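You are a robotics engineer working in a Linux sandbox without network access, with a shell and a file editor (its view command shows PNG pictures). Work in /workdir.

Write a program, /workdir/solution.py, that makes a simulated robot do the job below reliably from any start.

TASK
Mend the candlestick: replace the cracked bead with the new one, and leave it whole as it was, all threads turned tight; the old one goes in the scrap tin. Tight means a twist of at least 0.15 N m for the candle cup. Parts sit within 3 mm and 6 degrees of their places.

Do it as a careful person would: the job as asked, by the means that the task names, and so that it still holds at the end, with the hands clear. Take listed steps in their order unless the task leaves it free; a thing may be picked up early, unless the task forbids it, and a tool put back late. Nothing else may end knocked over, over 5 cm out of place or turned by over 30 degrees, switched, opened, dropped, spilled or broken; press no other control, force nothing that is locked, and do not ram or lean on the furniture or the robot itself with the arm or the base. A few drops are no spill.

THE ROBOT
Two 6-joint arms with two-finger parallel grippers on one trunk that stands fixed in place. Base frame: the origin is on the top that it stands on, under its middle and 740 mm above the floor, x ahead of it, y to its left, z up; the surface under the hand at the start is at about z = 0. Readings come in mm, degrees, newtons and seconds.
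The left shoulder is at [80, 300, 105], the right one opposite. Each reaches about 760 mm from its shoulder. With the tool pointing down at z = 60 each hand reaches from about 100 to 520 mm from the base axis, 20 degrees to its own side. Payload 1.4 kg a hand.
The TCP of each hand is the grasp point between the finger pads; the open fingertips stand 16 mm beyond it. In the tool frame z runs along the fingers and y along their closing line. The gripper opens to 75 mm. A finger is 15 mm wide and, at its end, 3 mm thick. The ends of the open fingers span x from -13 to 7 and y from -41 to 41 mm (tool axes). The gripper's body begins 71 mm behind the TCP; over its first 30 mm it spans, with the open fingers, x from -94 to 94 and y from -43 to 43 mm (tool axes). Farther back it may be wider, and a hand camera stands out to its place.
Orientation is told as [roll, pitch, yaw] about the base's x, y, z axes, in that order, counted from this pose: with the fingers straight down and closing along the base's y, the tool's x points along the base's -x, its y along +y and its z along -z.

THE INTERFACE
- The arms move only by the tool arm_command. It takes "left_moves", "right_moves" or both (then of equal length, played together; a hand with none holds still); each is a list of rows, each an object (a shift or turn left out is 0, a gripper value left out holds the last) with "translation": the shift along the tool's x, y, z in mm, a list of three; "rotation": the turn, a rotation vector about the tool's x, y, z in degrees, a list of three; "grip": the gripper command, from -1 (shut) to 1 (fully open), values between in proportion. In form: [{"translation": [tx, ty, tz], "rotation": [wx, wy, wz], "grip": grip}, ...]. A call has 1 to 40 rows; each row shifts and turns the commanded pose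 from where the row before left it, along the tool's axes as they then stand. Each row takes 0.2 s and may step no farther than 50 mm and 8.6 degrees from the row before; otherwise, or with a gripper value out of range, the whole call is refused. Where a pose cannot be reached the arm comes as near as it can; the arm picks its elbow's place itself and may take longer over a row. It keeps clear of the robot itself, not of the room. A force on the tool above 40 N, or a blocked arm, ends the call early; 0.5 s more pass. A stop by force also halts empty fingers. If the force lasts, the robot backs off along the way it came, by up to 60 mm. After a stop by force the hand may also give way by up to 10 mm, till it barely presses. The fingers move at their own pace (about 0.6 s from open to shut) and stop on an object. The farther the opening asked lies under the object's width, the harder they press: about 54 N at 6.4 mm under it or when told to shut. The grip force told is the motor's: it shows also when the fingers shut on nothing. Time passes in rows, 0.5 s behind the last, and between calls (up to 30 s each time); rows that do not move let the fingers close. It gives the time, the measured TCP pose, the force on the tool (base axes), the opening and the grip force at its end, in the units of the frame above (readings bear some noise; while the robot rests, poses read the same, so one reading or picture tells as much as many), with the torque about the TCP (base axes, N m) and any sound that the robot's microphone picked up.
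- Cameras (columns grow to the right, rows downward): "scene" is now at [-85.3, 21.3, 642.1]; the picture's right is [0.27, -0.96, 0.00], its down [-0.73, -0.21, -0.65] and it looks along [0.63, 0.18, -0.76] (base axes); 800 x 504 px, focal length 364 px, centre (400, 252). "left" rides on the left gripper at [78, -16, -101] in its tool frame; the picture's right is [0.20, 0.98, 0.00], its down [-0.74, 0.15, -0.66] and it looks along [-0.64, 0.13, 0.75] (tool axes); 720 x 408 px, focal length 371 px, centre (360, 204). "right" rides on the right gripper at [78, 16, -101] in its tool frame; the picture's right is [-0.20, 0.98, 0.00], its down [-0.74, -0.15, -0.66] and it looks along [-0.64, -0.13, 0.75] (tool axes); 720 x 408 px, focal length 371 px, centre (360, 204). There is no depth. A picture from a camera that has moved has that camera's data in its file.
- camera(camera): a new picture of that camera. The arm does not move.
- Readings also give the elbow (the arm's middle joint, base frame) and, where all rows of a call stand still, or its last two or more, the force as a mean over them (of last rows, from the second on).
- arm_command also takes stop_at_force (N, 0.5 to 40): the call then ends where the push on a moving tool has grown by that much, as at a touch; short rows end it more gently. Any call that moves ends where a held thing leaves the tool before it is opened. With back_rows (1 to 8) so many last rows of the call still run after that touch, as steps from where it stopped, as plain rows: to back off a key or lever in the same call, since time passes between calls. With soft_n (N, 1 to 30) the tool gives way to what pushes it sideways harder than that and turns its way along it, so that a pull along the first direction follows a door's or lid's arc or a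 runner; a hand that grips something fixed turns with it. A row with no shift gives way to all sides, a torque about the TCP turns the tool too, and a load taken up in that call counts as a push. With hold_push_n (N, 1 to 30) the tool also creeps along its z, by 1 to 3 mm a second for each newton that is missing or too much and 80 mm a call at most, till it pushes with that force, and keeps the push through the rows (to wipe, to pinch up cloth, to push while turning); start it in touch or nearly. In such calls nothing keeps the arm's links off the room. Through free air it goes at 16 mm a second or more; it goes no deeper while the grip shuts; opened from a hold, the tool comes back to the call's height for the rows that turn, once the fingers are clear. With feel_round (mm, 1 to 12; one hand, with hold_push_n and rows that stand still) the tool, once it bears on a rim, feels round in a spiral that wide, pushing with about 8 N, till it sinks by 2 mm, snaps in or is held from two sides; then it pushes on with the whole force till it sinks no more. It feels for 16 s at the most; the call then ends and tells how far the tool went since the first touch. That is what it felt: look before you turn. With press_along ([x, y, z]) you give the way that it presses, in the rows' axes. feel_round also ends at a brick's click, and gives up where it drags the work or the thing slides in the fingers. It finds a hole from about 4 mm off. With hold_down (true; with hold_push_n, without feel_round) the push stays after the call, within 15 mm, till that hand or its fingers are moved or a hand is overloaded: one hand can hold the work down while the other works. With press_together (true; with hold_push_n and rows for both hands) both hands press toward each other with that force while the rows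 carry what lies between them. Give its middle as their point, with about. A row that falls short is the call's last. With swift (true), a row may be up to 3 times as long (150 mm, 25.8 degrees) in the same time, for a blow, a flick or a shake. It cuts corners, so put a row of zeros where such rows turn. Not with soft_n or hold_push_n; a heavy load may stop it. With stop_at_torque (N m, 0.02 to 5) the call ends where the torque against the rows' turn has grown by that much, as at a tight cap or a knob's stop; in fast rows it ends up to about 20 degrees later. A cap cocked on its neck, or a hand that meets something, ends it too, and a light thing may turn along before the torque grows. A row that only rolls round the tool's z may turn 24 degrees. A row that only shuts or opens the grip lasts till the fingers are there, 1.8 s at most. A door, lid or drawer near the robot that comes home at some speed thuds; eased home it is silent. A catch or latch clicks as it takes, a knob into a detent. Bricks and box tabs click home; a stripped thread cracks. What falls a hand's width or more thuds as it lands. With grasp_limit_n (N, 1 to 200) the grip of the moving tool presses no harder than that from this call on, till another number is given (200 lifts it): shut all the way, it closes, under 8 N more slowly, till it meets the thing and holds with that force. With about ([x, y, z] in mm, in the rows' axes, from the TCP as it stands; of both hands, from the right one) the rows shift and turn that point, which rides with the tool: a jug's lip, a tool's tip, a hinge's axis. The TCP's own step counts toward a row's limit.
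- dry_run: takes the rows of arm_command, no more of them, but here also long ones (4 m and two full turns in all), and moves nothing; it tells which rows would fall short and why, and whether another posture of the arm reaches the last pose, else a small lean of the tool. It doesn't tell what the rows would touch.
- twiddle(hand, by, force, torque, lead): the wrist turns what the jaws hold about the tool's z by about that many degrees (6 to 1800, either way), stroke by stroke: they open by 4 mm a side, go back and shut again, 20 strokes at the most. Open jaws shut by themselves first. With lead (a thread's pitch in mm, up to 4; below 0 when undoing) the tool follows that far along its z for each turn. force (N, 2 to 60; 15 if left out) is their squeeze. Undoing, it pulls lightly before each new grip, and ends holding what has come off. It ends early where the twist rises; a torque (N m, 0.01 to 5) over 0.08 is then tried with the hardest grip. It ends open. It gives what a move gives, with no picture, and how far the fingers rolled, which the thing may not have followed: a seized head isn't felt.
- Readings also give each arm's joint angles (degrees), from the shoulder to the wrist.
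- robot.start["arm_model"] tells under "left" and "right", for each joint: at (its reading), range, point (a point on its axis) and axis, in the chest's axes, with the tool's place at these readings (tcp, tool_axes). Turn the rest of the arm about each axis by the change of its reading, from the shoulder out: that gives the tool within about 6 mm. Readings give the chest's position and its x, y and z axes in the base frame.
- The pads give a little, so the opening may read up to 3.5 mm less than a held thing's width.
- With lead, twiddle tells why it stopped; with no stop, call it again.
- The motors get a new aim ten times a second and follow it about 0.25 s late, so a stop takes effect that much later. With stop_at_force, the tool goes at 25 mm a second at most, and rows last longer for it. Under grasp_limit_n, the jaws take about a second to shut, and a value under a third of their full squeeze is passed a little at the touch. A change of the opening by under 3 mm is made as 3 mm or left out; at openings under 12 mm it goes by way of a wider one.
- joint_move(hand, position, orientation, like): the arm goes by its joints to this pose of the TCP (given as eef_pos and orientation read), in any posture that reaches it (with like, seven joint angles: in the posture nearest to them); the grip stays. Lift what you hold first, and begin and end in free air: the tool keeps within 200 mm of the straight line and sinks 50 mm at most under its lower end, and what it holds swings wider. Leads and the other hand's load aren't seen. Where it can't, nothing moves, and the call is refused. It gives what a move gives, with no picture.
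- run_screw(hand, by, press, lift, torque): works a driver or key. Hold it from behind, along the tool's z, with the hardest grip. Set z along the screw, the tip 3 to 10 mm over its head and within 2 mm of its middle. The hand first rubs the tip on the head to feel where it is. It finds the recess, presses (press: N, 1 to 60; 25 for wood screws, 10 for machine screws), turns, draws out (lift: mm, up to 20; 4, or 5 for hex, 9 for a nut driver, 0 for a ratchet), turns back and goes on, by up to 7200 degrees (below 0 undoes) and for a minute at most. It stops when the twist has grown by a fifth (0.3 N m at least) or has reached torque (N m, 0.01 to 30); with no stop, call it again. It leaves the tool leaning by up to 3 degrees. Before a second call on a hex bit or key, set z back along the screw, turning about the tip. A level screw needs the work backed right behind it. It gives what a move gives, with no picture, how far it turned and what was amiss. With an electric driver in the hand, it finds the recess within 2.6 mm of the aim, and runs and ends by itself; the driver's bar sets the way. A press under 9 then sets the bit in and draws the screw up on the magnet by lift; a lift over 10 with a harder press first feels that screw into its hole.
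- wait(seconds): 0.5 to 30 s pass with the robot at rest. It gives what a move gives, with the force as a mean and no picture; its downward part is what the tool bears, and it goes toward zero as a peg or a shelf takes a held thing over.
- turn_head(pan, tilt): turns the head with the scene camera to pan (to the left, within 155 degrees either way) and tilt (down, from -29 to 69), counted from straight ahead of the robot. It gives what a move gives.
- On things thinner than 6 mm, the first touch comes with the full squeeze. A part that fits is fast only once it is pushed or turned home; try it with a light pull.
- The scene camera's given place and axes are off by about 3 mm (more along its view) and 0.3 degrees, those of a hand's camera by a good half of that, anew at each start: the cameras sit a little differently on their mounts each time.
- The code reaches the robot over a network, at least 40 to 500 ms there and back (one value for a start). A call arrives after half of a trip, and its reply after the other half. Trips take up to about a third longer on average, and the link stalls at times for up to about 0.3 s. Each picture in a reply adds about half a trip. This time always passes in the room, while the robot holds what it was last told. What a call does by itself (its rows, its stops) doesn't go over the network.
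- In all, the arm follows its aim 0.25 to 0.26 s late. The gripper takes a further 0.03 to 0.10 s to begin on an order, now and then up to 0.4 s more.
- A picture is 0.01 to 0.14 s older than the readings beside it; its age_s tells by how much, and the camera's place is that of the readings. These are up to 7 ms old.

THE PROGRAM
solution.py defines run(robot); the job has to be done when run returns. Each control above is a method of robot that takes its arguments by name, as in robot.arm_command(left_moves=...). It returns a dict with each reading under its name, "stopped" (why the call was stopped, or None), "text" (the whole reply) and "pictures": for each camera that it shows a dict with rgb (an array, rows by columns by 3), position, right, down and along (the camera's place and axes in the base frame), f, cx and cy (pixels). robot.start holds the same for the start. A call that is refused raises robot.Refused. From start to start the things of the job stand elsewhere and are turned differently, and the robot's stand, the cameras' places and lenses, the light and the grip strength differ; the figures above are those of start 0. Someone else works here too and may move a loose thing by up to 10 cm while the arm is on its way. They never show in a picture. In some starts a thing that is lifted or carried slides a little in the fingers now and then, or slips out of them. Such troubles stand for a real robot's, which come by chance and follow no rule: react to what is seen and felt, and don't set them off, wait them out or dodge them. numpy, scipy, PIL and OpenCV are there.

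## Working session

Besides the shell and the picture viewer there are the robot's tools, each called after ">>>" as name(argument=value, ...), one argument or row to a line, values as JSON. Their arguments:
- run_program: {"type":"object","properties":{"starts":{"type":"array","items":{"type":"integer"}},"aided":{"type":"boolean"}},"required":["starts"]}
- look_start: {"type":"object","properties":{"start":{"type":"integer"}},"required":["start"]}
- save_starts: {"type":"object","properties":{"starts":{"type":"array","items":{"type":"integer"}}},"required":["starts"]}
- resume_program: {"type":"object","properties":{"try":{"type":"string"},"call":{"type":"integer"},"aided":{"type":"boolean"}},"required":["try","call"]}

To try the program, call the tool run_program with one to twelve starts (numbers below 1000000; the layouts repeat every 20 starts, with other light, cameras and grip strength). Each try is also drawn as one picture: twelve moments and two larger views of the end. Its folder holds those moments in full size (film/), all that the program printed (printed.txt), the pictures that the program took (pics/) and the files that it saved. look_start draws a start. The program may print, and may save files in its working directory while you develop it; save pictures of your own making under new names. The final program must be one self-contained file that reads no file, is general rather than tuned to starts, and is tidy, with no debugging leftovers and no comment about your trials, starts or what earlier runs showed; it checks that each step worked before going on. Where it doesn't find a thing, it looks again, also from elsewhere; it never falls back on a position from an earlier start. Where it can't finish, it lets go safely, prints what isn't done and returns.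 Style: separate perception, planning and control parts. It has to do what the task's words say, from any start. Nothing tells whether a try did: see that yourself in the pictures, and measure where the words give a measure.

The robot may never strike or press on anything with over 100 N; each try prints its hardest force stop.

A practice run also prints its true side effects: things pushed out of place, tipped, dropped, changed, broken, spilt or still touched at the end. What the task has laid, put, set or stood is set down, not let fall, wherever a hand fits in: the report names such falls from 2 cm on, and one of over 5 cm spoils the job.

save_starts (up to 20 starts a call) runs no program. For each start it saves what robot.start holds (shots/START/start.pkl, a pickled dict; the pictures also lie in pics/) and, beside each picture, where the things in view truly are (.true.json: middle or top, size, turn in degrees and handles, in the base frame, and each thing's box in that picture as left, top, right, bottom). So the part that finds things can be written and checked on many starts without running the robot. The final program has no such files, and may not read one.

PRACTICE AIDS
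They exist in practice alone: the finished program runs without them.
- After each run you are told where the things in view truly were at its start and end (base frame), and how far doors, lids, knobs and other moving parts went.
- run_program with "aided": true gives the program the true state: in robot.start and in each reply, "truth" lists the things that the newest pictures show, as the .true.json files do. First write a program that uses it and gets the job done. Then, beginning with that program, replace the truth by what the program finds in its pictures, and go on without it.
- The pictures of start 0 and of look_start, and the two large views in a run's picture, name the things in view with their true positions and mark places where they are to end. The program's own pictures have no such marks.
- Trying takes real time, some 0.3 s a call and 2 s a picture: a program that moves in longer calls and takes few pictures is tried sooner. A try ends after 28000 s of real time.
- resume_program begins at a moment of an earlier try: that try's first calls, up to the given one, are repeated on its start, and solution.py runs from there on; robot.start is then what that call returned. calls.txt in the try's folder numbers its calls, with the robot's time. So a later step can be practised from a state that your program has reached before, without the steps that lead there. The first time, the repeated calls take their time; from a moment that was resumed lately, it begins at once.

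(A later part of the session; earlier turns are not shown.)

>>> run_program(
  starts=[2,5,12,3],
  aided=true,
)

```text
start 2: the program ran to its end; ended at 0 s after 0 calls; force stops 0; side effects: none; picture: runs/033_start2/film.png
truly, at the start (base frame, mm): candlestick foot middle [193.0, 152.0, 85.0], turned -61.0 degrees; new bead middle [256.0, 341.0, 22.0], turned -85.0 degrees; silver collar middle [193.0, 152.0, 70.0], turned -61.0 degrees; silver baluster middle [193.0, 152.0, 96.0], turned -61.0 degrees; silver collar middle [193.0, 152.0, 122.0], turned -61.0 degrees; drip pan middle [193.0, 152.0, 155.0], turned -61.0 degrees; candle cup middle [193.0, 152.0, 180.0], turned -61.0 degrees; cracked bead middle [193.0, 152.0, 50.0], turned -61.0 degrees; stick tin top [332.0, -65.0, 4.0], turned -66.0 degrees; black bead pad middle [256.0, 341.0, 4.0], turned -85.0 degrees; candlestick leaflet middle [553.0, 174.0, 133.0], turned -98.0 degrees; scrap tin middle [332.0, -65.0, 14.0], turned -66.0 degrees
truly, at the end (base frame, mm): candlestick foot middle [193.0, 152.0, 85.0], turned -61.0 degrees; new bead middle [256.0, 341.0, 22.0], turned -85.0 degrees; silver collar middle [193.0, 152.0, 70.0], turned -61.0 degrees; silver baluster middle [193.0, 152.0, 96.0], turned -61.0 degrees; silver collar middle [193.0, 152.0, 122.0], turned -61.0 degrees; drip pan middle [193.0, 152.0, 155.0], turned -61.0 degrees; candle cup middle [193.0, 152.0, 180.0], turned -61.0 degrees; cracked bead middle [193.0, 152.0, 50.0], turned -61.0 degrees; stick tin top [332.0, -65.0, 4.0], turned -66.0 degrees; black bead pad middle [256.0, 341.0, 4.0], turned -85.0 degrees; candlestick leaflet middle [553.0, 174.0, 133.0], turned -98.0 degrees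; scrap tin middle [332.0, -65.0, 14.0], turned -66.0 degrees
0 Traceback (most recent call last):
  File "solution.py", line 1920, in run
    REC['start'] = {k: v for k, v in robot.start.items()}; MENDER = Mender(SPY); MENDER.mend()
                                                                                 ~~~~~~~~~~~^^
  File "solution.py", line 1895, in g
    r = f(s, *a, **k)
        ^
UnboundLocalError: cannot access local variable 'f' where it is not associated with a value

0 END 0 0 0 cpu 0

start 5: the program ran to its end; ended at 0 s after 0 calls; force stops 0; side effects: none; picture: runs/033_start5/film.png
truly, at the start (base frame, mm): candlestick foot middle [313.0, 192.0, 85.0], turned -106.0 degrees; new bead middle [313.0, 305.0, 22.0], turned -107.0 degrees; silver collar middle [313.0, 192.0, 70.0], turned -106.0 degrees; silver baluster middle [313.0, 192.0, 96.0], turned -106.0 degrees; silver collar middle [313.0, 192.0, 122.0], turned -106.0 degrees; drip pan middle [313.0, 192.0, 155.0], turned -106.0 degrees; candle cup middle [313.0, 192.0, 180.0], turned -106.0 degrees; cracked bead middle [313.0, 192.0, 50.0], turned -106.0 degrees; stick tin top [259.0, -103.0, 4.0], turned -100.0 degrees; black bead pad middle [313.0, 305.0, 4.0], turned -107.0 degrees; candlestick leaflet middle [540.0, 163.0, 133.0], turned -82.0 degrees; scrap tin middle [259.0, -103.0, 14.0], turned -100.0 degrees
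truly, at the end (base frame, mm): candlestick foot middle [313.0, 192.0, 85.0], turned -106.0 degrees; new bead middle [313.0, 305.0, 22.0], turned -107.0 degrees; silver collar middle [313.0, 192.0, 70.0], turned -106.0 degrees; silver baluster middle [313.0, 192.0, 96.0], turned -106.0 degrees; silver collar middle [313.0, 192.0, 122.0], turned -106.0 degrees; drip pan middle [313.0, 192.0, 155.0], turned -106.0 degrees; candle cup middle [313.0, 192.0, 180.0], turned -106.0 degrees; cracked bead middle [313.0, 192.0, 50.0], turned -106.0 degrees; stick tin top [259.0, -103.0, 4.0], turned -100.0 degrees; black bead pad middle [313.0, 305.0, 4.0], turned -107.0 degrees; candlestick leaflet middle [540.0, 163.0, 133.0], turned -82.0 degrees; scrap tin middle [259.0, -103.0, 14.0], turned -100.0 degrees
0 Traceback (most recent call last):
  File "solution.py", line 1920, in run
    REC['start'] = {k: v for k, v in robot.start.items()}; MENDER = Mender(SPY); MENDER.mend()
                                                                                 ~~~~~~~~~~~^^
  File "solution.py", line 1895, in g
    r = f(s, *a, **k)
        ^
UnboundLocalError: cannot access local variable 'f' where it is not associated with a value

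0 END 0 0 0 cpu 0

start 12: the program ran to its end; ended at 0 s after 0 calls; force stops 0; side effects: none; picture: runs/033_start12/film.png
truly, at the start (base frame, mm): candlestick foot middle [235.0, 59.0, 85.0], turned -77.0 degrees; new bead middle [205.0, 332.0, 22.0], turned -91.0 degrees; silver collar middle [235.0, 59.0, 70.0], turned -77.0 degrees; silver baluster middle [235.0, 59.0, 96.0], turned -77.0 degrees; silver collar middle [235.0, 59.0, 122.0], turned -77.0 degrees; drip pan middle [235.0, 59.0, 155.0], turned -77.0 degrees; candle cup middle [235.0, 59.0, 180.0], turned -77.0 degrees; cracked bead middle [235.0, 59.0, 50.0], turned -77.0 degrees; stick tin top [223.0, -110.0, 4.0], turned -93.0 degrees; black bead pad middle [205.0, 332.0, 4.0], turned -91.0 degrees; candlestick leaflet middle [495.0, 72.0, 133.0], turned -94.0 degrees; scrap tin middle [223.0, -110.0, 14.0], turned -93.0 degrees
truly, at the end (base frame, mm): candlestick foot middle [235.0, 59.0, 85.0], turned -77.0 degrees; new bead middle [205.0, 332.0, 22.0], turned -91.0 degrees; silver collar middle [235.0, 59.0, 70.0], turned -77.0 degrees; silver baluster middle [235.0, 59.0, 96.0], turned -77.0 degrees; silver collar middle [235.0, 59.0, 122.0], turned -77.0 degrees; drip pan middle [235.0, 59.0, 155.0], turned -77.0 degrees; candle cup middle [235.0, 59.0, 180.0], turned -77.0 degrees; cracked bead middle [235.0, 59.0, 50.0], turned -77.0 degrees; stick tin top [223.0, -110.0, 4.0], turned -93.0 degrees; black bead pad middle [205.0, 332.0, 4.0], turned -91.0 degrees; candlestick leaflet middle [495.0, 72.0, 133.0], turned -94.0 degrees; scrap tin middle [223.0, -110.0, 14.0], turned -93.0 degrees
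0 Traceback (most recent call last):
  File "solution.py", line 1920, in run
    REC['start'] = {k: v for k, v in robot.start.items()}; MENDER = Mender(SPY); MENDER.mend()
                                                                                 ~~~~~~~~~~~^^
  File "solution.py", line 1895, in g
    r = f(s, *a, **k)
        ^
UnboundLocalError: cannot access local variable 'f' where it is not associated with a value

0 END 0 0 0 cpu 0

start 3: the program ran to its end; ended at 0 s after 0 calls; force stops 0; side effects: none; picture: runs/033_start3/film.png
truly, at the start (base frame, mm): candlestick foot middle [127.0, 107.0, 85.0], turned -104.0 degrees; silver collar middle [127.0, 107.0, 70.0], turned -104.0 degrees; silver baluster middle [127.0, 107.0, 96.0], turned -104.0 degrees; silver collar middle [127.0, 107.0, 122.0], turned -104.0 degrees; drip pan middle [127.0, 107.0, 155.0], turned -104.0 degrees; candle cup middle [127.0, 107.0, 180.0], turned -104.0 degrees; cracked bead middle [127.0, 107.0, 50.0], turned -104.0 degrees; stick tin top [204.0, -48.0, 4.0], turned -117.0 degrees; candlestick leaflet middle [470.0, 174.0, 133.0], turned -104.0 degrees; black bead pad middle [199.0, 367.0, 4.0], turned -92.0 degrees; scrap tin middle [204.0, -48.0, 14.0], turned -117.0 degrees
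truly, at the end (base frame, mm): candlestick foot middle [127.0, 107.0, 85.0], turned -104.0 degrees; silver collar middle [127.0, 107.0, 70.0], turned -104.0 degrees; silver baluster middle [127.0, 107.0, 96.0], turned -104.0 degrees; silver collar middle [127.0, 107.0, 122.0], turned -104.0 degrees; drip pan middle [127.0, 107.0, 155.0], turned -104.0 degrees; candle cup middle [127.0, 107.0, 180.0], turned -104.0 degrees; cracked bead middle [127.0, 107.0, 50.0], turned -104.0 degrees; stick tin top [204.0, -48.0, 4.0], turned -117.0 degrees; candlestick leaflet middle [470.0, 174.0, 133.0], turned -104.0 degrees; black bead pad middle [199.0, 367.0, 4.0], turned -92.0 degrees; scrap tin middle [204.0, -48.0, 14.0], turned -117.0 degrees
0 Traceback (most recent call last):
  File "solution.py", line 1920, in run
    REC['start'] = {k: v for k, v in robot.start.items()}; MENDER = Mender(SPY); MENDER.mend()
                                                                                 ~~~~~~~~~~~^^
  File "solution.py", line 1895, in g
    r = f(s, *a, **k)
        ^
UnboundLocalError: cannot access local variable 'f' where it is not associated with a value

0 END 0 0 0 cpu 0
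```

```bash
cd /workdir/dev; ls; wc -l src/*.py exp/harness.py; cat exp/harness.py; cat mk.sh mkr.sh lg.sh
```

```text
ba.py
ba2.py
base.py
e1.py
e2.py
ed.py
exp
fitm.py
fitm2.py
kin.py
lg.sh
lib.py
mk.sh
mkr.sh
ov.py
plot.py
py
rec.py
sheet.py
sim.py
simall.sh
src
src_v1
st.py
t10.py
t11.py
t12.py
t13.py
t14.py
t15.py
t16.py
t17.py
t18.py
t19.py
t20.py
t21.py
t22.py
t23.py
t24.py
t25.py
t26.py
t27.py
t28.py
t29.py
t3.py
t30.py
t31.py
t32.py
t33.py
t34.py
t35.py
t36.py
t37.py
t38.py
t4.py
t5.py
t6.py
t7.py
t8.py
t9.py
t_cal.py
t_tip.py
t_tip2.py
x.sh
x2.sh
  187 src/10_geometry.py
   72 src/15_parts.py
  294 src/20_calibration.py
  116 src/30_outlines.py
  133 src/40_things.py
  299 src/50_planning.py
  152 src/60_arm.py
  199 src/70_scout.py
  341 src/80_job.py
  113 exp/harness.py
 1906 total


# ---- development harness
import pickle, time, sys, traceback, functools
np.set_printoptions(suppress=True, linewidth=220, precision=1)
REC = {'fits': [], 'states': {}, 'views': []}
RESUME = None
import builtins
LOG = open('log.txt', 'w')
def print(*a, **k):
    t = ' '.join(str(x) for x in a).replace('; the commanded pose is now the measured one', '').replace('array', ''); LOG.write(t + '\n'); LOG.flush()
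    if not t.startswith((' ', '[')) or t.startswith('   >> MOVED'): builtins.print(SPY.n, t[-500:])
#RESUME#
PARTS = {p.name: p for p in AS_FOUND + [NEW_BEAD]}
TRUE = {'lower collar': 'silver collar', 'upper collar': 'silver collar', 'baluster': 'silver baluster', 'red bead': 'jasper bead'}
class Spy:
    def __init__(s, robot): s.r = robot; s.start = robot.start; s.Refused = robot.Refused; s.n = 0; s.pics = 0; s.t = 0; s.seen = {}; s.tw = 0
    def __getattr__(s, name):
        def call(**kw):
            r = getattr(s.r, name)(**kw); s.n += 1; s.t = r.get('time', s.t)
            if r.get('stopped') or r.get('sound'): print('   !!', s.n, s.t, r.get('stopped'), r.get('sound'), 'twist', r['left_wrist_torque'][2], 'w', r['left_grip_width'], r['right_grip_width'], 'yaw', r['left_orientation'][2])
            if 'out of reach' in r.get('text', ''): print('   !! REACH', s.n, r['text'][:900], [len(v) for v in kw.values() if isinstance(v, list)])
            for t in r.get('truth') or []:
                if t['name'] == 'candlestick foot':
                    old = s.seen.setdefault('f', t['centre'])
                    if apart(old, t['centre']) > 1.5 or t['tilt'] > 1: print('   >> foot', s.n, old, t['centre'], t['tilt']); s.seen['f'] = t['centre']
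            s.truth = r.get('truth') or []
            if len(kw.get('left_moves') or []) > 5 and r['left_grip_width'] < 45: s.tw = r['left_wrist_torque'][2]
            if name == 'camera':
                s.pics += 1
                for p in r['pictures'].values(): p['n'] = s.pics; p['truth'] = r.get('truth') or []
                for t in r.get('truth') or []:
                    if 'centre' in t and t['name'] in ('scrap tin', 'black bead pad', 'candlestick leaflet'):
                        old = s.seen.setdefault(t['name'], t['centre'])
                        if apart(old, t['centre']) > 4: print('   >> MOVED', t['name'], old, t['centre']); s.seen[t['name']] = t['centre']
            return r
        return call
_vi = View.__init__
def _view_init(s, picture, pose=None):
    _vi(s, picture, pose); s.n = picture.get('n'); s.truth = picture.get('truth', [])
    if pose is not None: REC['views'].append((s.n, s.pose, s.focal, s.centre, None, s.truth))
View.__init__ = _view_init
def _log(who, profile, pose, edges, P, sc, reach, tilt):
    foot = profile[-1, 1] > 100
    mid = apply(P, [0, 0, (85 if foot else profile[-1, 1] / 2)])
    ts = [t for e in edges for t in e.view.truth if 'centre' in t and foot == ('foot' in t['name']) and t['name'] not in ('black bead pad', 'scrap tin')]
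    t = min(ts, key=lambda t: np.linalg.norm(mid - t['centre'])) if ts else None
    d = inverse(pose) @ P
    if who != 'find_rod' or reach[0] < 6: print(f"   {who} #{[e.view.n for e in edges]} {sc:.2f} at {P[:3,3]} d {P[:3,3]-pose[:3,3]}", t and f"| {t['name']} err {mid - t['centre']} t{t.get('tilt')} y{t.get('yaw')}")
    REC['fits'].append(dict(who=who, profile=profile, guess=pose, pose=P, score=sc, truth=t, reach=reach, tilt=tilt,
        arms=[(a.pose, a.opening, a.held and a.held.name, a.hold) for a in MENDER.arms], threaded=[p.name for p in MENDER.layout.threaded],
        views=[(e.view.n, e.view.pose, e.view.focal, e.view.centre, np.packbits(e.hidden), e.view.truth) for e in edges]))
_fit, _sight = fit_outline, sight
def fit_outline(profile, pose, edges, reach, **kw):
    tilt = 0; P, sc = _fit(profile, pose, edges, reach, **kw); who = sys._getframe(1).f_code.co_name
    if 'finest' not in kw and who != 'sight': _log(who, profile, pose, edges, P, sc, reach, tilt)
    return P, sc
def sight(profile, pose, edges, reach, **kw):
    tilt = 0; P, sc = _sight(profile, pose, edges, reach, **kw); _log(sys._getframe(1).f_code.co_name, profile, pose, [edges], P, sc, reach, tilt)
    return P, sc
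def _plain(x):
    if isinstance(x, Part): return ('PART', x.name)
    if isinstance(x, list): return [_plain(v) for v in x]
    if isinstance(x, dict): return {_plain(k): _plain(v) for k, v in x.items()}
    return copy.deepcopy(x)
def _rich(x):
    if isinstance(x, tuple) and x[:1] == ('PART',): return PARTS[x[1]]
    if isinstance(x, list): return [_rich(v) for v in x]
    if isinstance(x, dict): return {_rich(k): _rich(v) for k, v in x.items()}
    return x
def _holders(M):
    c = M.scout.calibration
    return dict(M=M, S=M.scout, lay=M.layout, T=M.layout.tabletop, L=M.left, R=M.right, KL=M.left.model, KR=M.right.model, scene=c.scene, C=c)
def _snapshot(M):
    ok = (np.ndarray, bool, int, float, type(None), Part, np.floating, np.bool_)
    def good(v): return isinstance(v, ok) or (isinstance(v, list) and all(map(good, v))) or (isinstance(v, dict) and all(isinstance(k, (Part, str)) for k in v) and all(map(good, v.values())))
    return {n: {k: _plain(v) for k, v in vars(o).items() if good(v) and k not in ('rgb', 'points', 'reply')} for n, o in _holders(M).items()}
def _trace(cls, names):
    for n in names:
        def wrap(f, n=n):
            @functools.wraps(f)
            def g(s, *a, **k):
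                if n == 'next_step': REC['states'][SPY.n] = _snapshot(s); return f(s, *a, **k)
                n0 = SPY.n
                if n not in ('measure_hold', '_close_on', '_regrip_cup'): print(f"[{SPY.n} {SPY.t:.0f}s] {n}", *[getattr(x, 'name', None) or getattr(x, 'side', '') for x in a], *[x.held.name for x in a if getattr(x, 'held', None)], flush=True)
                r = f(s, *a, **k)
                if n == '_feel_for_hole': print('   passes', SPY.n - n0 - 1, (a[0].pose - a[1])[:3, 3])
                if n == '_close_on': print('   width', a[0].opening - 2 * a[1].radius)
                if n == 'measure_hold':
                    ts = [t for t in SPY.truth if 'centre' in t]; foot = [t for t in ts if 'foot' in t['name']]; h = max([t for t in ts if t['name'] == TRUE.get(a[0].held.name, a[0].held.name)], key=lambda t: t['centre'][2], default=None)
                    print('   offset', r - s.layout.stick - 170 * UP, foot and h and ('true', np.subtract(h['centre'], foot[0]['centre'])[:2], h['foot_top_z'][0] - 170, h['tilt']), 'hold', apply(a[0].hold, a[0].held.grip_height * UP))
                if n == '_regrip_cup':
                    ts = {t['name']: t for t in SPY.truth if 'centre' in t}; c, f = ts.get('candle cup'), ts.get('candlestick foot')
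                    print('   cup', round(s.layout.cup_turns, 2), c and (c['yaw'], c['centre'][2]), f and f['yaw'], c and f and (c['yaw'] - f['yaw'] + 180) % 360 - 180, 'twist', SPY.tw)
                if n == 'calibrate': c = s.calibration; print('  ', c.errors, c.leaflet[:3, 3])
                return r
            return g
        if hasattr(cls, n): setattr(cls, n, wrap(getattr(cls, n)))
_trace(Mender, [n for n in vars(Mender) if callable(getattr(Mender, n)) and n[0] != '_'] + ['_feel_for_hole', '_hold_foot', '_close_on', '_regrip_cup'])
_trace(Scout, ['calibrate', 'survey', '_search_stick', '_search_new_bead', 'find_part', 'measure_hold'])
def run(robot):
    global SPY, MENDER; SPY = Spy(robot); t0 = time.process_time()
    try:
        if RESUME:
            old = pickle.load(open(f'/workdir/runs/{RESUME[0]}/log.pkl', 'rb')); SPY.start = {**old['start'], **{k: v for k, v in robot.start.items() if k != 'pictures'}}; SPY.n = RESUME[1]
            REC['start'] = old['start']; MENDER = M = Mender(SPY)
            M.scout.calibration = Calibration({a.side: a.model for a in M.arms}, SPY.start['pictures']['scene'])
            for n, o in _holders(M).items(): vars(o).update(_rich(old['states'][RESUME[1]][n]))
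            (RESUME[2] if len(RESUME) > 2 else Mender.carry_on)(M)
        else:
            REC['start'] = {k: v for k, v in robot.start.items()}; MENDER = Mender(SPY); MENDER.mend()
    except Exception: print(traceback.format_exc()[-900:])
    print('END', SPY.n, SPY.t, SPY.pics, 'cpu', round(time.process_time() - t0)); pickle.dump(REC, open('log.pkl', 'wb'))
#!/bin/bash
cd /workdir/dev; python - "$@" <<'P'
import sys,glob
open('../solution.py','w').write('\n\n'.join(open(f).read() for f in sorted(glob.glob('src/*.py')))+''.join(open(f).read() for f in sys.argv[1:]))
P
#!/bin/bash
# mkr.sh "('027_start3', 155)"  -> harness with resume
cd /workdir/dev; python - "$1" <<'P'
import sys
open('/tmp/h.py','w').write(open('exp/harness.py').read().replace('#RESUME#','RESUME = '+sys.argv[1]))
P
./mk.sh ${2:-} /tmp/h.py
#!/bin/bash
# lg.sh RUN [pattern]: compact log
grep -E "^\[|Trouble|>>|!!|passes|offset${2:+|$2}" /workdir/runs/$1/log.txt | cut -c1-150 | awk '/^\[/{l=$0; next} {if(l)print l; l=""; print}'
```

```bash
cd /workdir/dev; cat src/10_geometry.py src/15_parts.py src/80_job.py
```

```text
import copy
import itertools
from dataclasses import dataclass

import cv2
import numpy as np
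from scipy import ndimage, sparse
from scipy.sparse.csgraph import dijkstra
from scipy.spatial.distance import cdist
from scipy.spatial.transform import Rotation

# ======================================================================================
# Geometry: poses are 4 x 4 matrices, lengths are in mm and angles in degrees.
# ======================================================================================

UP = np.array([0.0, 0.0, 1.0])
FINGERS_DOWN = np.diag([-1.0, 1.0, -1.0])


def rot(axis, angle):
    """Rotation matrix about the x (0), y (1) or z (2) axis."""
    c, s = np.cos(np.radians(angle)), np.sin(np.radians(angle))
    i, j = (axis + 1) % 3, (axis + 2) % 3
    matrix = np.eye(3)
    matrix[i, i], matrix[i, j], matrix[j, i], matrix[j, j] = c, -s, s, c
    return matrix


def from_rotvec(vector):
    return Rotation.from_rotvec(vector, degrees=True).as_matrix()


def to_rotvec(matrix):
    return Rotation.from_matrix(matrix).as_rotvec(degrees=True)


def make_pose(position, axes=None):
    pose = np.eye(4)
    pose[:3, 3] = position
    if axes is not None:
        pose[:3, :3] = axes
    return pose


def inverse(pose):
    return make_pose(-pose[:3, :3].T @ pose[:3, 3], pose[:3, :3].T)


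def apply(pose, points):
    return np.asarray(points, float) @ pose[:3, :3].T + pose[:3, 3]


def shifted(pose, shift):
    return make_pose(pose[:3, 3] + shift, pose[:3, :3])


def unit(vector):
    return vector / np.linalg.norm(vector, axis=-1, keepdims=True)


def heading_of(vector):
    return np.degrees(np.arctan2(vector[1], vector[0]))


def ahead(heading):
    """Level unit vector with this heading."""
    return rot(2, heading)[:, 0]


def at_height(point, z):
    return np.array([point[0], point[1], z], float)


def apart(first, second):
    """Level distance between two points."""
    return np.hypot(first[0] - second[0], first[1] - second[1])


def crossing(points, directions):
    """The point nearest to all the lines that run through these points in these directions."""
    across = np.eye(3) - unit(directions)[:, :, None] * unit(directions)[:, None]
    return np.linalg.solve(across.sum(axis=0), np.einsum("nij,nj->i", across, points))


def leaning(heading, lean):
    """Tool axes with level jaws, the fingers leaning from straight down toward the heading."""
    return rot(2, heading) @ rot(1, -lean) @ FINGERS_DOWN


def blend(first, last, step, turn):
    """Poses on the straight way from first (left out) to last, step mm and turn degrees apart."""
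    shift = last[:3, 3] - first[:3, 3]
    vector = to_rotvec(last[:3, :3] @ first[:3, :3].T)
    count = int(np.ceil(max(np.linalg.norm(shift) / step, np.linalg.norm(vector) / turn, 1e-6)))
    return [make_pose(first[:3, 3] + shift * t, from_rotvec(vector * t) @ first[:3, :3])
            for t in np.arange(1, count + 1) / count]


def read_tool_pose(reply, side):
    turn = Rotation.from_euler("xyz", reply[side + "_orientation"], degrees=True).as_matrix()
    return make_pose(reply[side + "_eef_pos"], turn @ FINGERS_DOWN)


def read_camera_pose(picture):
    axes = np.array([picture["right"], picture["down"], picture["along"]]).T
    return make_pose(picture["position"], Rotation.from_matrix(axes).as_matrix())


class Kinematics:
    """One arm's chain, with the errors that lie between its motor readings and the true hand."""

    SHOULDER_OFFSET, UPPER_ARM, FOREARM, FOREARM_BEND, WRIST = 20.0, 264.06, 252.24, 13.75, 73.9
    TCP_FROM_WRIST = np.array([44.0, 0.0, 166.3])
    LINK_WEIGHTS = np.array([14.4, 9.6, 4.6, 11.3])            # N: upper arm, forearm, wrist, hand
    SAG = np.array([0.0, 0.045, 0.05, 0.15, 0.65, 0.0])        # degrees for each N m on a joint

    def __init__(self, side, start):
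        model = start["arm_model"][side]
        self.sign = 1.0 if side == "left" else -1.0
        self.base = at_height(model["point"][0], start["chest position"][2])
        self.limits = np.delete(np.array(model["range"], float), 2, axis=0)
        self.told_mount = inverse(read_tool_pose(start, side)) @ read_camera_pose(start["pictures"][side])
        self.mount = self.told_mount.copy()
        self.zero_errors = np.zeros(6)
        self.base_error = np.zeros(3)

    def chain(self, q):
        """The ideal tool pose at these joint angles, with each joint's axis and a point on it."""
        s = self.sign
        plane = rot(2, -s * q[0])
        shoulder = self.base + plane[:, 0] * self.SHOULDER_OFFSET
        elbow = shoulder + (plane @ rot(1, q[1]))[:, 2] * self.UPPER_ARM
        hinge = elbow + (plane @ rot(1, q[1] + q[2] - self.FOREARM_BEND))[:, 2] * self.FOREARM
        link = plane @ rot(1, q[1] + q[2] + q[3])
        wrist = hinge + link[:, 2] * self.WRIST
        tool = link @ rot(0, -s * (q[4] - 90)) @ rot(2, -s * q[5])
        axes = np.array([-s * UP, plane[:, 1], plane[:, 1], plane[:, 1], -s * link[:, 0], -s * tool[:, 2]])
        points = np.array([self.base, shoulder, elbow, hinge, wrist, wrist])
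        return make_pose(wrist + tool @ self.TCP_FROM_WRIST, tool), axes, points

    def solve(self, pose):
        """The ideal joint angles for a tool pose; the arm is stretched where it is too far."""
        x, y, z = pose[:3, 3] - pose[:3, :3] @ self.TCP_FROM_WRIST - self.base
        bearing = heading_of((x, y))
        tool = rot(2, -bearing) @ pose[:3, :3]
        swing = np.degrees(np.arcsin(np.clip(tool[1, 2], -1, 1)))
        pitch = (np.degrees(np.arctan2(tool[0, 2], tool[2, 2])) + 60) % 360 - 60
        out = np.hypot(x, y) - self.SHOULDER_OFFSET - self.WRIST * np.sin(np.radians(pitch))
        up = z - self.WRIST * np.cos(np.radians(pitch))
        a, b = self.UPPER_ARM, self.FOREARM
        bend = np.arccos(np.clip((out ** 2 + up ** 2 - a ** 2 - b ** 2) / (2 * a * b), -1, 1))
        shoulder = np.degrees(np.arctan2(out, up) - np.arctan2(b * np.sin(bend), a + b * np.cos(bend)))
        elbow = np.degrees(bend) + self.FOREARM_BEND
        roll = heading_of(((rot(1, pitch) @ rot(0, -swing)).T @ tool)[:, 0])
        s = self.sign
        return np.array([-s * bearing, shoulder, elbow, pitch - shoulder - elbow, 90 + s * swing, -s * roll])

    def weight_torques(self, q):
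        pose, axes, points = self.chain(q)
        centres = np.vstack([(points[1:4] + points[2:5]) / 2, points[4] + 60 * pose[:3, 2]])
        torques = np.zeros(6)
        for joint in range(1, 5):
            lever = self.LINK_WEIGHTS[joint - 1:] @ (centres[joint - 1:] - points[joint]) / 1000
            torques[joint] = axes[joint, 1] * lever[0] - axes[joint, 0] * lever[1]
        return torques

    def link_angles(self, motors):
        return motors + self.zero_errors + self.SAG * self.weight_torques(motors)

    def true_pose(self, motors):
        return shifted(self.chain(self.link_angles(motors))[0], self.base_error)

    def motors_for(self, true_pose):
        q = self.solve(shifted(true_pose, -self.base_error)) - self.zero_errors
        return q - self.SAG * self.weight_torques(q)

    def motors_at(self, picture):
        return self.solve(read_camera_pose(picture) @ inverse(self.told_mount))

    def slack(self, true_pose):
        """Degrees that the tightest joint has left at this pose; below 0 it is out of reach."""
        q = self.solve(shifted(true_pose, -self.base_error))
        stretch, fold = q[2] - self.FOREARM_BEND - 15, 155 - q[2]
        q -= self.zero_errors
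        return min((q - self.limits[:, 0]).min(), (self.limits[:, 1] - q).min(), stretch, fold)


# ======================================================================================
# The candlestick: each piece is a turned shape, given as (radius, height) from below.
# ======================================================================================


@dataclass(frozen=True, eq=False)
class Part:
    name: str
    flank: np.ndarray
    grip_height: float
    lean: float = 45.0            # of the fingers; a low part needs more, for the hand to clear the rod
    bore: float = 3.7             # radius of the opening in its top
    slide: float = 0.0            # the last bit of its way down the rod, which the hand does not carry it

    @property
    def height(self):
        return self.flank[-1, 1]

    @property
    def radius(self):
        return self.flank[:, 0].max()

    @property
    def profile(self):
        return np.vstack([self.flank, (self.bore, self.height)])

    def middle(self, pose):
        return apply(pose, self.height / 2 * UP)


def bead_flank(radius, height, flat):
    angles = np.linspace(-1, 1, 9) * np.arccos(flat / radius)
    return np.c_[radius * np.cos(angles), height / 2 * (1 + np.sin(angles) / np.sin(angles[-1]))]


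FOOT = np.array([(47, 0), (47, 4.5), (44, 7.5), (35, 13), (24, 18), (14, 22.5), (12, 25), (12, 33),
                 (13.5, 33.5), (13.5, 36)])
ROD_RADIUS, ROD_TOP = 3.0, 170.0
COLLAR_FLANK = np.array([(14, 0), (14, 12)])

OLD_BEAD = Part("cracked bead", bead_flank(17.7, 28, 6), 16, lean=57)
NEW_BEAD = Part("new bead", OLD_BEAD.flank, 16, lean=49, slide=11)
LOWER_COLLAR = Part("lower collar", COLLAR_FLANK, 12)
BALUSTER = Part("baluster", np.array([(11.5, 0), (11.5, 3), (8, 6), (9.2, 12), (13, 22), (14.9, 29), (14.5, 34),
                                      (12.5, 38), (10, 40)]), 32)
UPPER_COLLAR = Part("upper collar", COLLAR_FLANK, 12)
RED_BEAD = Part("red bead", bead_flank(13, 20, 4.5), 13.5)
DRIP_PAN = Part("drip pan", np.array([(11, 0), (12, 3), (27, 7.5), (27, 13.5)]), 13)
CUP = Part("candle cup", np.array([(11, 0), (11.5, 3), (14.8, 7.5), (14.8, 32), (17, 35), (17, 37.5)]), 34,
           bore=11.5, slide=4)
ABOVE_BEAD = [LOWER_COLLAR, BALUSTER, UPPER_COLLAR, RED_BEAD, DRIP_PAN]
AS_FOUND, MENDED = [OLD_BEAD, *ABOVE_BEAD, CUP], [NEW_BEAD, *ABOVE_BEAD, CUP]
THREAD_TURNS, THREAD_PITCH = 4, 1.0


def stack_height(parts):
    """Height above the table of the top of these parts, threaded on the foot in this order."""
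    return FOOT[-1, 1] + sum(part.height for part in parts)


def upper_end(profile, height=128.0):
    first = np.argmax(profile[:, 1] > height)
    radius = np.interp(height, profile[first - 1:first + 1, 1], profile[first - 1:first + 1, 0])
    return np.vstack([(radius, height), profile[first:]])


def stack_profile(parts, cup_rise=0.0):
    pieces = [FOOT] + [part.flank + (0, stack_height(parts[:n]) + cup_rise * (part is CUP))
                       for n, part in enumerate(parts)]
    top = pieces[-1][-1, 1]
    rod = [(ROD_RADIUS, top), (ROD_RADIUS, ROD_TOP - 1.5), (ROD_RADIUS - 1.5, ROD_TOP), (0, ROD_TOP)]
    return np.vstack(pieces + [[(CUP.bore, top)] if CUP in parts else rod])
# ======================================================================================
# Control, part 3: the job.
# ======================================================================================


class Mender:
    """Takes the candlestick down to its cracked bead and builds it up again with the new one."""

    SQUEEZE = 30.0                                # N
    CLEAR_OF_ROD = ROD_TOP + 22
    SNUG, TIGHT = 0.12, 0.24                      # N m
    MOST_TROUBLES = 4

    def __init__(self, robot):
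        self.robot, self.scout = robot, Scout(robot)
        self.left, self.right = self.arms = self.scout.arms
        self.layout, self.plan, self.go = self.scout.layout, self.scout.plan, self.scout.go
        self.scrapped = self.tight = self.done = False

    def mend(self):
        self.scout.calibrate()
        self.scout.survey()
        self.carry_on()

    def carry_on(self):
        troubles = 0
        while not self.done and troubles < self.MOST_TROUBLES:
            try:
                self.next_step()
            except (Trouble, self.robot.Refused) as trouble:
                print(f"Trouble: {trouble}.")
                troubles += 1
                self.recover()

    def next_step(self):
        threaded, loose = self.layout.threaded, self.layout.loose
        wanted = None if OLD_BEAD in threaded or CUP in threaded else MENDED[len(threaded)]
        holder = next((arm for arm in self.arms if arm.held), None)
        missing = [part for part in [*MENDED, *[OLD_BEAD] * (not self.scrapped)] if part not in [*threaded, *loose]]
        if holder and holder.held is OLD_BEAD:
            self.put_in_tin(holder)
        elif holder and holder.held is wanted and self._held_fit_for_rod(holder):
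            self.thread_on(holder)
        elif holder:
            self.park(holder)
        elif missing:
            self.scout.find_part(missing[0])
        elif threaded == AS_FOUND:
            self.unscrew_cup()
        elif OLD_BEAD in threaded:
            self.take_from_rod()
        elif not self.scrapped:
            self.take_from_table(OLD_BEAD)
        elif wanted:
            self.take_from_table(wanted)
        elif not self.tight:
            self.tighten_cup()
        else:
            self.inspect()

    def recover(self):
        """Brings both hands out into the open, and looks again at the candlestick."""
        for arm in self.arms:
            if arm.held and not arm.grips(arm.held):
                arm.held = None
            if arm.way_out is not None:
                if not arm.held and arm.opening > 10:
                    arm.set_jaws(arm.opening + 25)
                self._leave(arm)
        for arm in self.arms:
            self.scout.rest(arm)
        self.scout.locate_stick()

    def inspect(self):
        self.scout.locate_stick()
        for arm in self.arms:
            self.scout.rest(arm)
        self.scout.locate_tin()
        self.done = True

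    # ---- taking and letting go

    def take_from_rod(self):
        layout = self.layout
        part, count = layout.threaded[-1], len(layout.threaded) - 1
        arm, hold, heading = self._choose_grip(part, [part.lean], layout.seat(count), self._heading_at_rod)
        if arm is self.right:
            self.scout.locate_stick(arm)
            self.scout.rest(self.left)
        self.go(arm, backed_off(carrying(hold, layout.seat(count), heading), *OFF_ROD), jaw_opening(part))
        self.scout.confirm_top(arm)
        self._grasp(arm, part, make_pose(layout.seat(count), rot(2, heading)), hold)
        self._lift_off_rod(arm, heading, 4)

    def take_from_table(self, part):
        loose = self.layout.loose
        self.scout.locate_part(part)
        arm, hold, heading = self._choose_grip(part, [part.lean, 20], loose[part][:3, 3], self._heading_on_table)
        self.go(arm, backed_off(carrying(hold, loose[part][:3, 3], heading), *OFF_TABLE), jaw_opening(part))
        self.scout.confirm_part(arm, part)
        self._grasp(arm, part, make_pose(loose[part][:3, 3], rot(2, heading)), hold)
        del loose[part]
        arm.way_out = shifted(arm.goal_pose, 45 * UP)
        self._leave(arm, 6)
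        self._check_grip(arm)

    def park(self, arm):
        part = arm.held
        spot = self.plan[arm].parking_spot(part)
        if spot is None:
            raise Trouble(f"there is no place to put the {part.name}")
        pose = carrying(arm.hold, spot, self.plan[arm].bearing(spot))
        self.go(arm, shifted(pose, 45 * UP))
        self._set_down(arm, pose, OFF_TABLE, jaw_opening(part))
        self.layout.loose[part] = make_pose(spot)
        self._leave(arm)
        self.scout.confirm_part(arm, part)

    def put_in_tin(self, arm):
        self.scout.locate_tin()
        place, hold = self.layout.tin + 5 * UP, upright_grip(arm.held, 25)
        heading = self._heading_on_table(arm, arm.held, hold, place, ["tin"])
        if heading is None:
            raise Trouble("the hand has no room at the scrap tin")
        pose = carrying(hold, place, heading)
        self.go(arm, backed_off(pose, 40, 55))
        if not shows_tin(self.scout.edges(arm.look()), place):
            raise Trouble("the scrap tin is not where it was")
        self._set_down(arm, pose, (20, 60), arm.opening + 12)
        self.scrapped = True
        self._leave(arm)

    def thread_on(self, arm):
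        part, layout, watcher = arm.held, self.layout, self.plan[arm].other
        lowest = stack_height(layout.threaded) + part.slide
        heading = self._heading_at_rod(arm, part, arm.hold, layout.stick + lowest * UP)
        if heading is None:
            raise Trouble("the hand has no room at the candlestick")

        def over_foot(height):
            return carrying(arm.hold, layout.stick + height * UP, heading)

        self.go(arm, over_foot(self.CLEAR_OF_ROD))
        watch = self.plan[watcher].watch_pose([over_foot(lowest), backed_off(over_foot(lowest), *OFF_ROD)])
        if watch is None:
            raise Trouble(f"the {watcher.side} hand has no room to watch the rod")
        self.go(watcher, watch, watcher.FULL_OPENING)
        self._check_grip(arm)
        arm.way_out = arm.goal_pose
        for _ in range(4):
            arm.line(over_foot(ROD_TOP + 10), 4)
            self.scout.measure_hold(arm, self.scout.locate_rod(arm, watcher))
            if apart(over_foot(ROD_TOP)[:3, 3], arm.pose[:3, 3]) < 4.5:
                break
        arm.line(over_foot(ROD_TOP + 3), 2)
        arm.settle(0.8)
        self._feel_for_hole(arm, over_foot(ROD_TOP))
        arm.push(over_foot(max(ROD_TOP - 10, lowest - 2)), 2)
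        hold, place = arm.hold, self.scout.measure_hold(arm, watcher.look())
        arm.hold = hold
        if apart(place, layout.stick) > 8 or place[2] - layout.stick[2] > ROD_TOP - 1.5:
            raise Trouble(f"the {part.name} did not find the rod")
        arm.push(over_foot(lowest - 2), 4)
        self._check_grip(arm)
        if arm.pose[2, 3] > over_foot(lowest)[2, 3] + 4:
            raise Trouble(f"the {part.name} did not go down the rod")
        layout.threaded.append(part)
        layout.cup_turns = THREAD_TURNS
        self._let_go(arm, OFF_ROD, jaw_opening(part))
        self._leave(arm)
        self.scout.confirm_top(arm)

    def _feel_for_hole(self, arm, on_tip):
        """Rubs the held part lightly to and fro over the rod's tip until it sinks on to the rod."""
        arm.follow([on_tip] * 2, press=[2, 4])
        angle, offset = heading_of(arm.pose[:3, 3] - on_tip[:3, 3]), np.zeros(3)
        for count, turn in enumerate([180, 160, 140, 170, 120] * 4):
            if arm.pose[2, 3] < on_tip[2, 3] - (3.2 if arm.held is CUP else 6):
                return
            angle += turn
            end = shifted(on_tip, (4 + count / 10) * ahead(angle))
            arm.push(shifted(end, offset), 2.5, press=4)
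            offset += 0.3 * at_height(end[:3, 3] - arm.pose[:3, 3], 0)
        raise Trouble(f"the {arm.held.name} did not find the rod")

    def _held_fit_for_rod(self, arm):
        """Whether the fingers lean from the part's axis about as they must at the rod."""
        return abs(np.degrees(np.arccos(-arm.hold[2, 2])) - arm.held.lean) < 8

    def _choose_grip(self, part, leans, place, find_heading):
        """The hand, hold and heading for taking a part; the right hand is the one at the tin's side."""
        for arm, lean in itertools.product(self.arms[::-1] if part is OLD_BEAD else self.arms, leans):
            self.scout.rest(self.plan[arm].other)
            hold = upright_grip(part, lean)
            heading = find_heading(arm, part, hold, place)
            if heading is not None:
                return arm, hold, heading
        raise Trouble(f"the hands have no room at the {part.name}")

    def _heading_at_rod(self, arm, part, hold, seat):
        def poses_for(heading):
            seated = carrying(hold, seat, heading)
            return [seated, backed_off(seated, *OFF_ROD), carrying(hold, at_height(seat, self.CLEAR_OF_ROD), heading)]
        return self.plan[arm].best_heading(seat, poses_for, jaw_opening(part), ["stack"])

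    def _heading_on_table(self, arm, part, hold, place, without=()):
        def poses_for(heading):
            return [carrying(hold, place, heading), backed_off(carrying(hold, place, heading), *OFF_TABLE)]
        floor = ["table", "pad"] if apart(place, self.layout.pad) < 70 else ["table"]
        return self.plan[arm].best_heading(place, poses_for, jaw_opening(part), [part, *floor, *without])

    def _grasp(self, arm, part, part_pose, hold):
        pose, arm.way_out = part_pose @ inverse(hold), arm.goal_pose
        away = arm.goal_pose[:3, 3] - pose[:3, 3]
        away -= pose[:3, 1] * (away @ pose[:3, 1])
        arm.line(shifted(pose, 0.6 * away))
        arm.line(shifted(pose, 0.2 * away))
        arm.line(pose, 3)
        arm.settle(1.2)
        self._close_on(arm, part, part_pose)

    def _close_on(self, arm, part, part_pose):
        hold = inverse(arm.pose) @ part_pose
        self._squeeze(arm, part, self.SQUEEZE)
        hold[1, 3] -= apply(hold, part.grip_height * UP)[1]
        arm.held, arm.hold = part, hold

    def _squeeze(self, arm, part, force):
        """The jaws are not told to shut all the way, lest they seize the rod if the part slips out."""
        arm.set_jaws(2 * part.radius - 11, force)
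        if not arm.grips(part):
            raise Trouble(f"the jaws missed the {part.name}")

    def _check_grip(self, arm):
        if not arm.grips(arm.held):
            raise Trouble(f"the {arm.held.name} slipped out of the jaws")

    def _lift_off_rod(self, arm, heading, step):
        self.layout.threaded.pop()
        arm.way_out = carrying(arm.hold, self.layout.stick + self.CLEAR_OF_ROD * UP, heading)
        self._leave(arm, step)
        self._check_grip(arm)

    def _set_down(self, arm, pose, stand_off, opening):
        arm.way_out = arm.goal_pose
        arm.line(shifted(pose, 10 * UP), 7)
        self._check_grip(arm)
        arm.push(shifted(pose, -5 * UP), 1.5)
        self._let_go(arm, stand_off, opening)

    def _let_go(self, arm, stand_off, opening):
        arm.set_jaws(opening)
        arm.held, arm.way_out = None, backed_off(arm.goal_pose, *stand_off)

    def _leave(self, arm, step=8):
        arm.push(arm.way_out, step)
        arm.way_out = None

    # ---- the cup's thread

    def unscrew_cup(self):
        arm, layout = self.left, self.layout
        self._hold_foot(14)
        first, last = self._reach_for_cup()
        while layout.cup_turns < THREAD_TURNS + 0.16:
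            self._regrip_cup(first, self.SQUEEZE)
            layout.cup_turns += (last - first) / 360
            arm.follow(blend(arm.goal_pose, layout.cup_grip(last), 10, 7))
        self._close_on(arm, CUP, make_pose(layout.seat(len(MENDED) - 1), rot(2, last)))
        self._lift_off_rod(arm, last, 2)
        self._release_foot()

    def tighten_cup(self):
        arm, layout = self.left, self.layout
        self.scout.rest(self.right)
        self.scout.locate_stick(arm)
        self._hold_foot(20)
        first, last = self._reach_for_cup()
        snug = False
        while not self.tight:
            if layout.cup_turns < -2:
                raise Trouble("the candle cup does not get tight")
            self._regrip_cup(last, 200)
            poses = blend(arm.goal_pose, layout.cup_grip(first), 10, 2.5 if snug else 6)
            stopped = arm.turn_against(poses, 4, self.TIGHT if snug else self.SNUG)
            layout.cup_turns -= (last - heading_of(arm.pose[:3, 2])) / 360
            self.tight, snug = snug and stopped, stopped
        self._release_cup()
        self._release_foot()

    def _reach_for_cup(self):
        """Brings the open jaws round the cup, and gives the first and last heading of a stroke."""
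        arm, stroke = self.left, self.plan[self.left].stroke()
        if stroke is None:
            raise Trouble("the hand has no room to turn the candle cup")
        middle = np.mean(stroke)
        self.go(arm, backed_off(self.layout.cup_grip(middle), *OFF_ROD), 55)
        self.scout.confirm_top(arm)
        arm.way_out = arm.goal_pose
        arm.line(self.layout.cup_grip(middle), 6)
        return stroke

    def _regrip_cup(self, heading, force):
        self.left.set_jaws(50)
        self.left.move(blend(self.left.goal_pose, self.layout.cup_grip(heading), 10, 7.5))
        self._squeeze(self.left, CUP, force)

    def _release_cup(self):
        arm = self.left
        arm.set_jaws(50)
        arm.move(blend(arm.goal_pose, self.layout.cup_grip(heading_of(arm.way_out[:3, 2])), 10, 7.5))
        self._leave(arm)

    def _hold_foot(self, force):
        arm = self.right
        self.scout.rest(self.left)
        stick = self.layout.stick
        heading = self.plan[arm].best_heading(
            stick, lambda h: [foot_press(stick, h, 24, 40), foot_press(stick, h, 75, 80)], 0, ["stack"],
            offsets=range(-20, 61, 10), usual=30)
        if heading is None:
            raise Trouble("the right hand has no room at the foot")
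        self.go(arm, foot_press(stick, heading, 75, 80), 0)
        stick, _ = self.scout.confirm_stick(arm, depth=12)
        arm.way_out = arm.goal_pose
        arm.line(foot_press(stick, heading, 32, 42))
        arm.line(foot_press(stick, heading, 24, 28), 4)
        arm.settle(1.2)
        arm.push(foot_press(stick, heading), 3)
        arm.follow([arm.goal_pose] * 6, press=np.linspace(0, min(force, arm.hardest_press()), 6))

    def _release_foot(self):
        arm = self.right
        arm.follow([arm.goal_pose] * 4, press=[10, 6, 3, 0])
        arm.push(backed_off(arm.goal_pose, 5, 15), 5)
        self._leave(arm)
        self.scout.rest(arm)


def run(robot):
    Mender(robot).mend()
```

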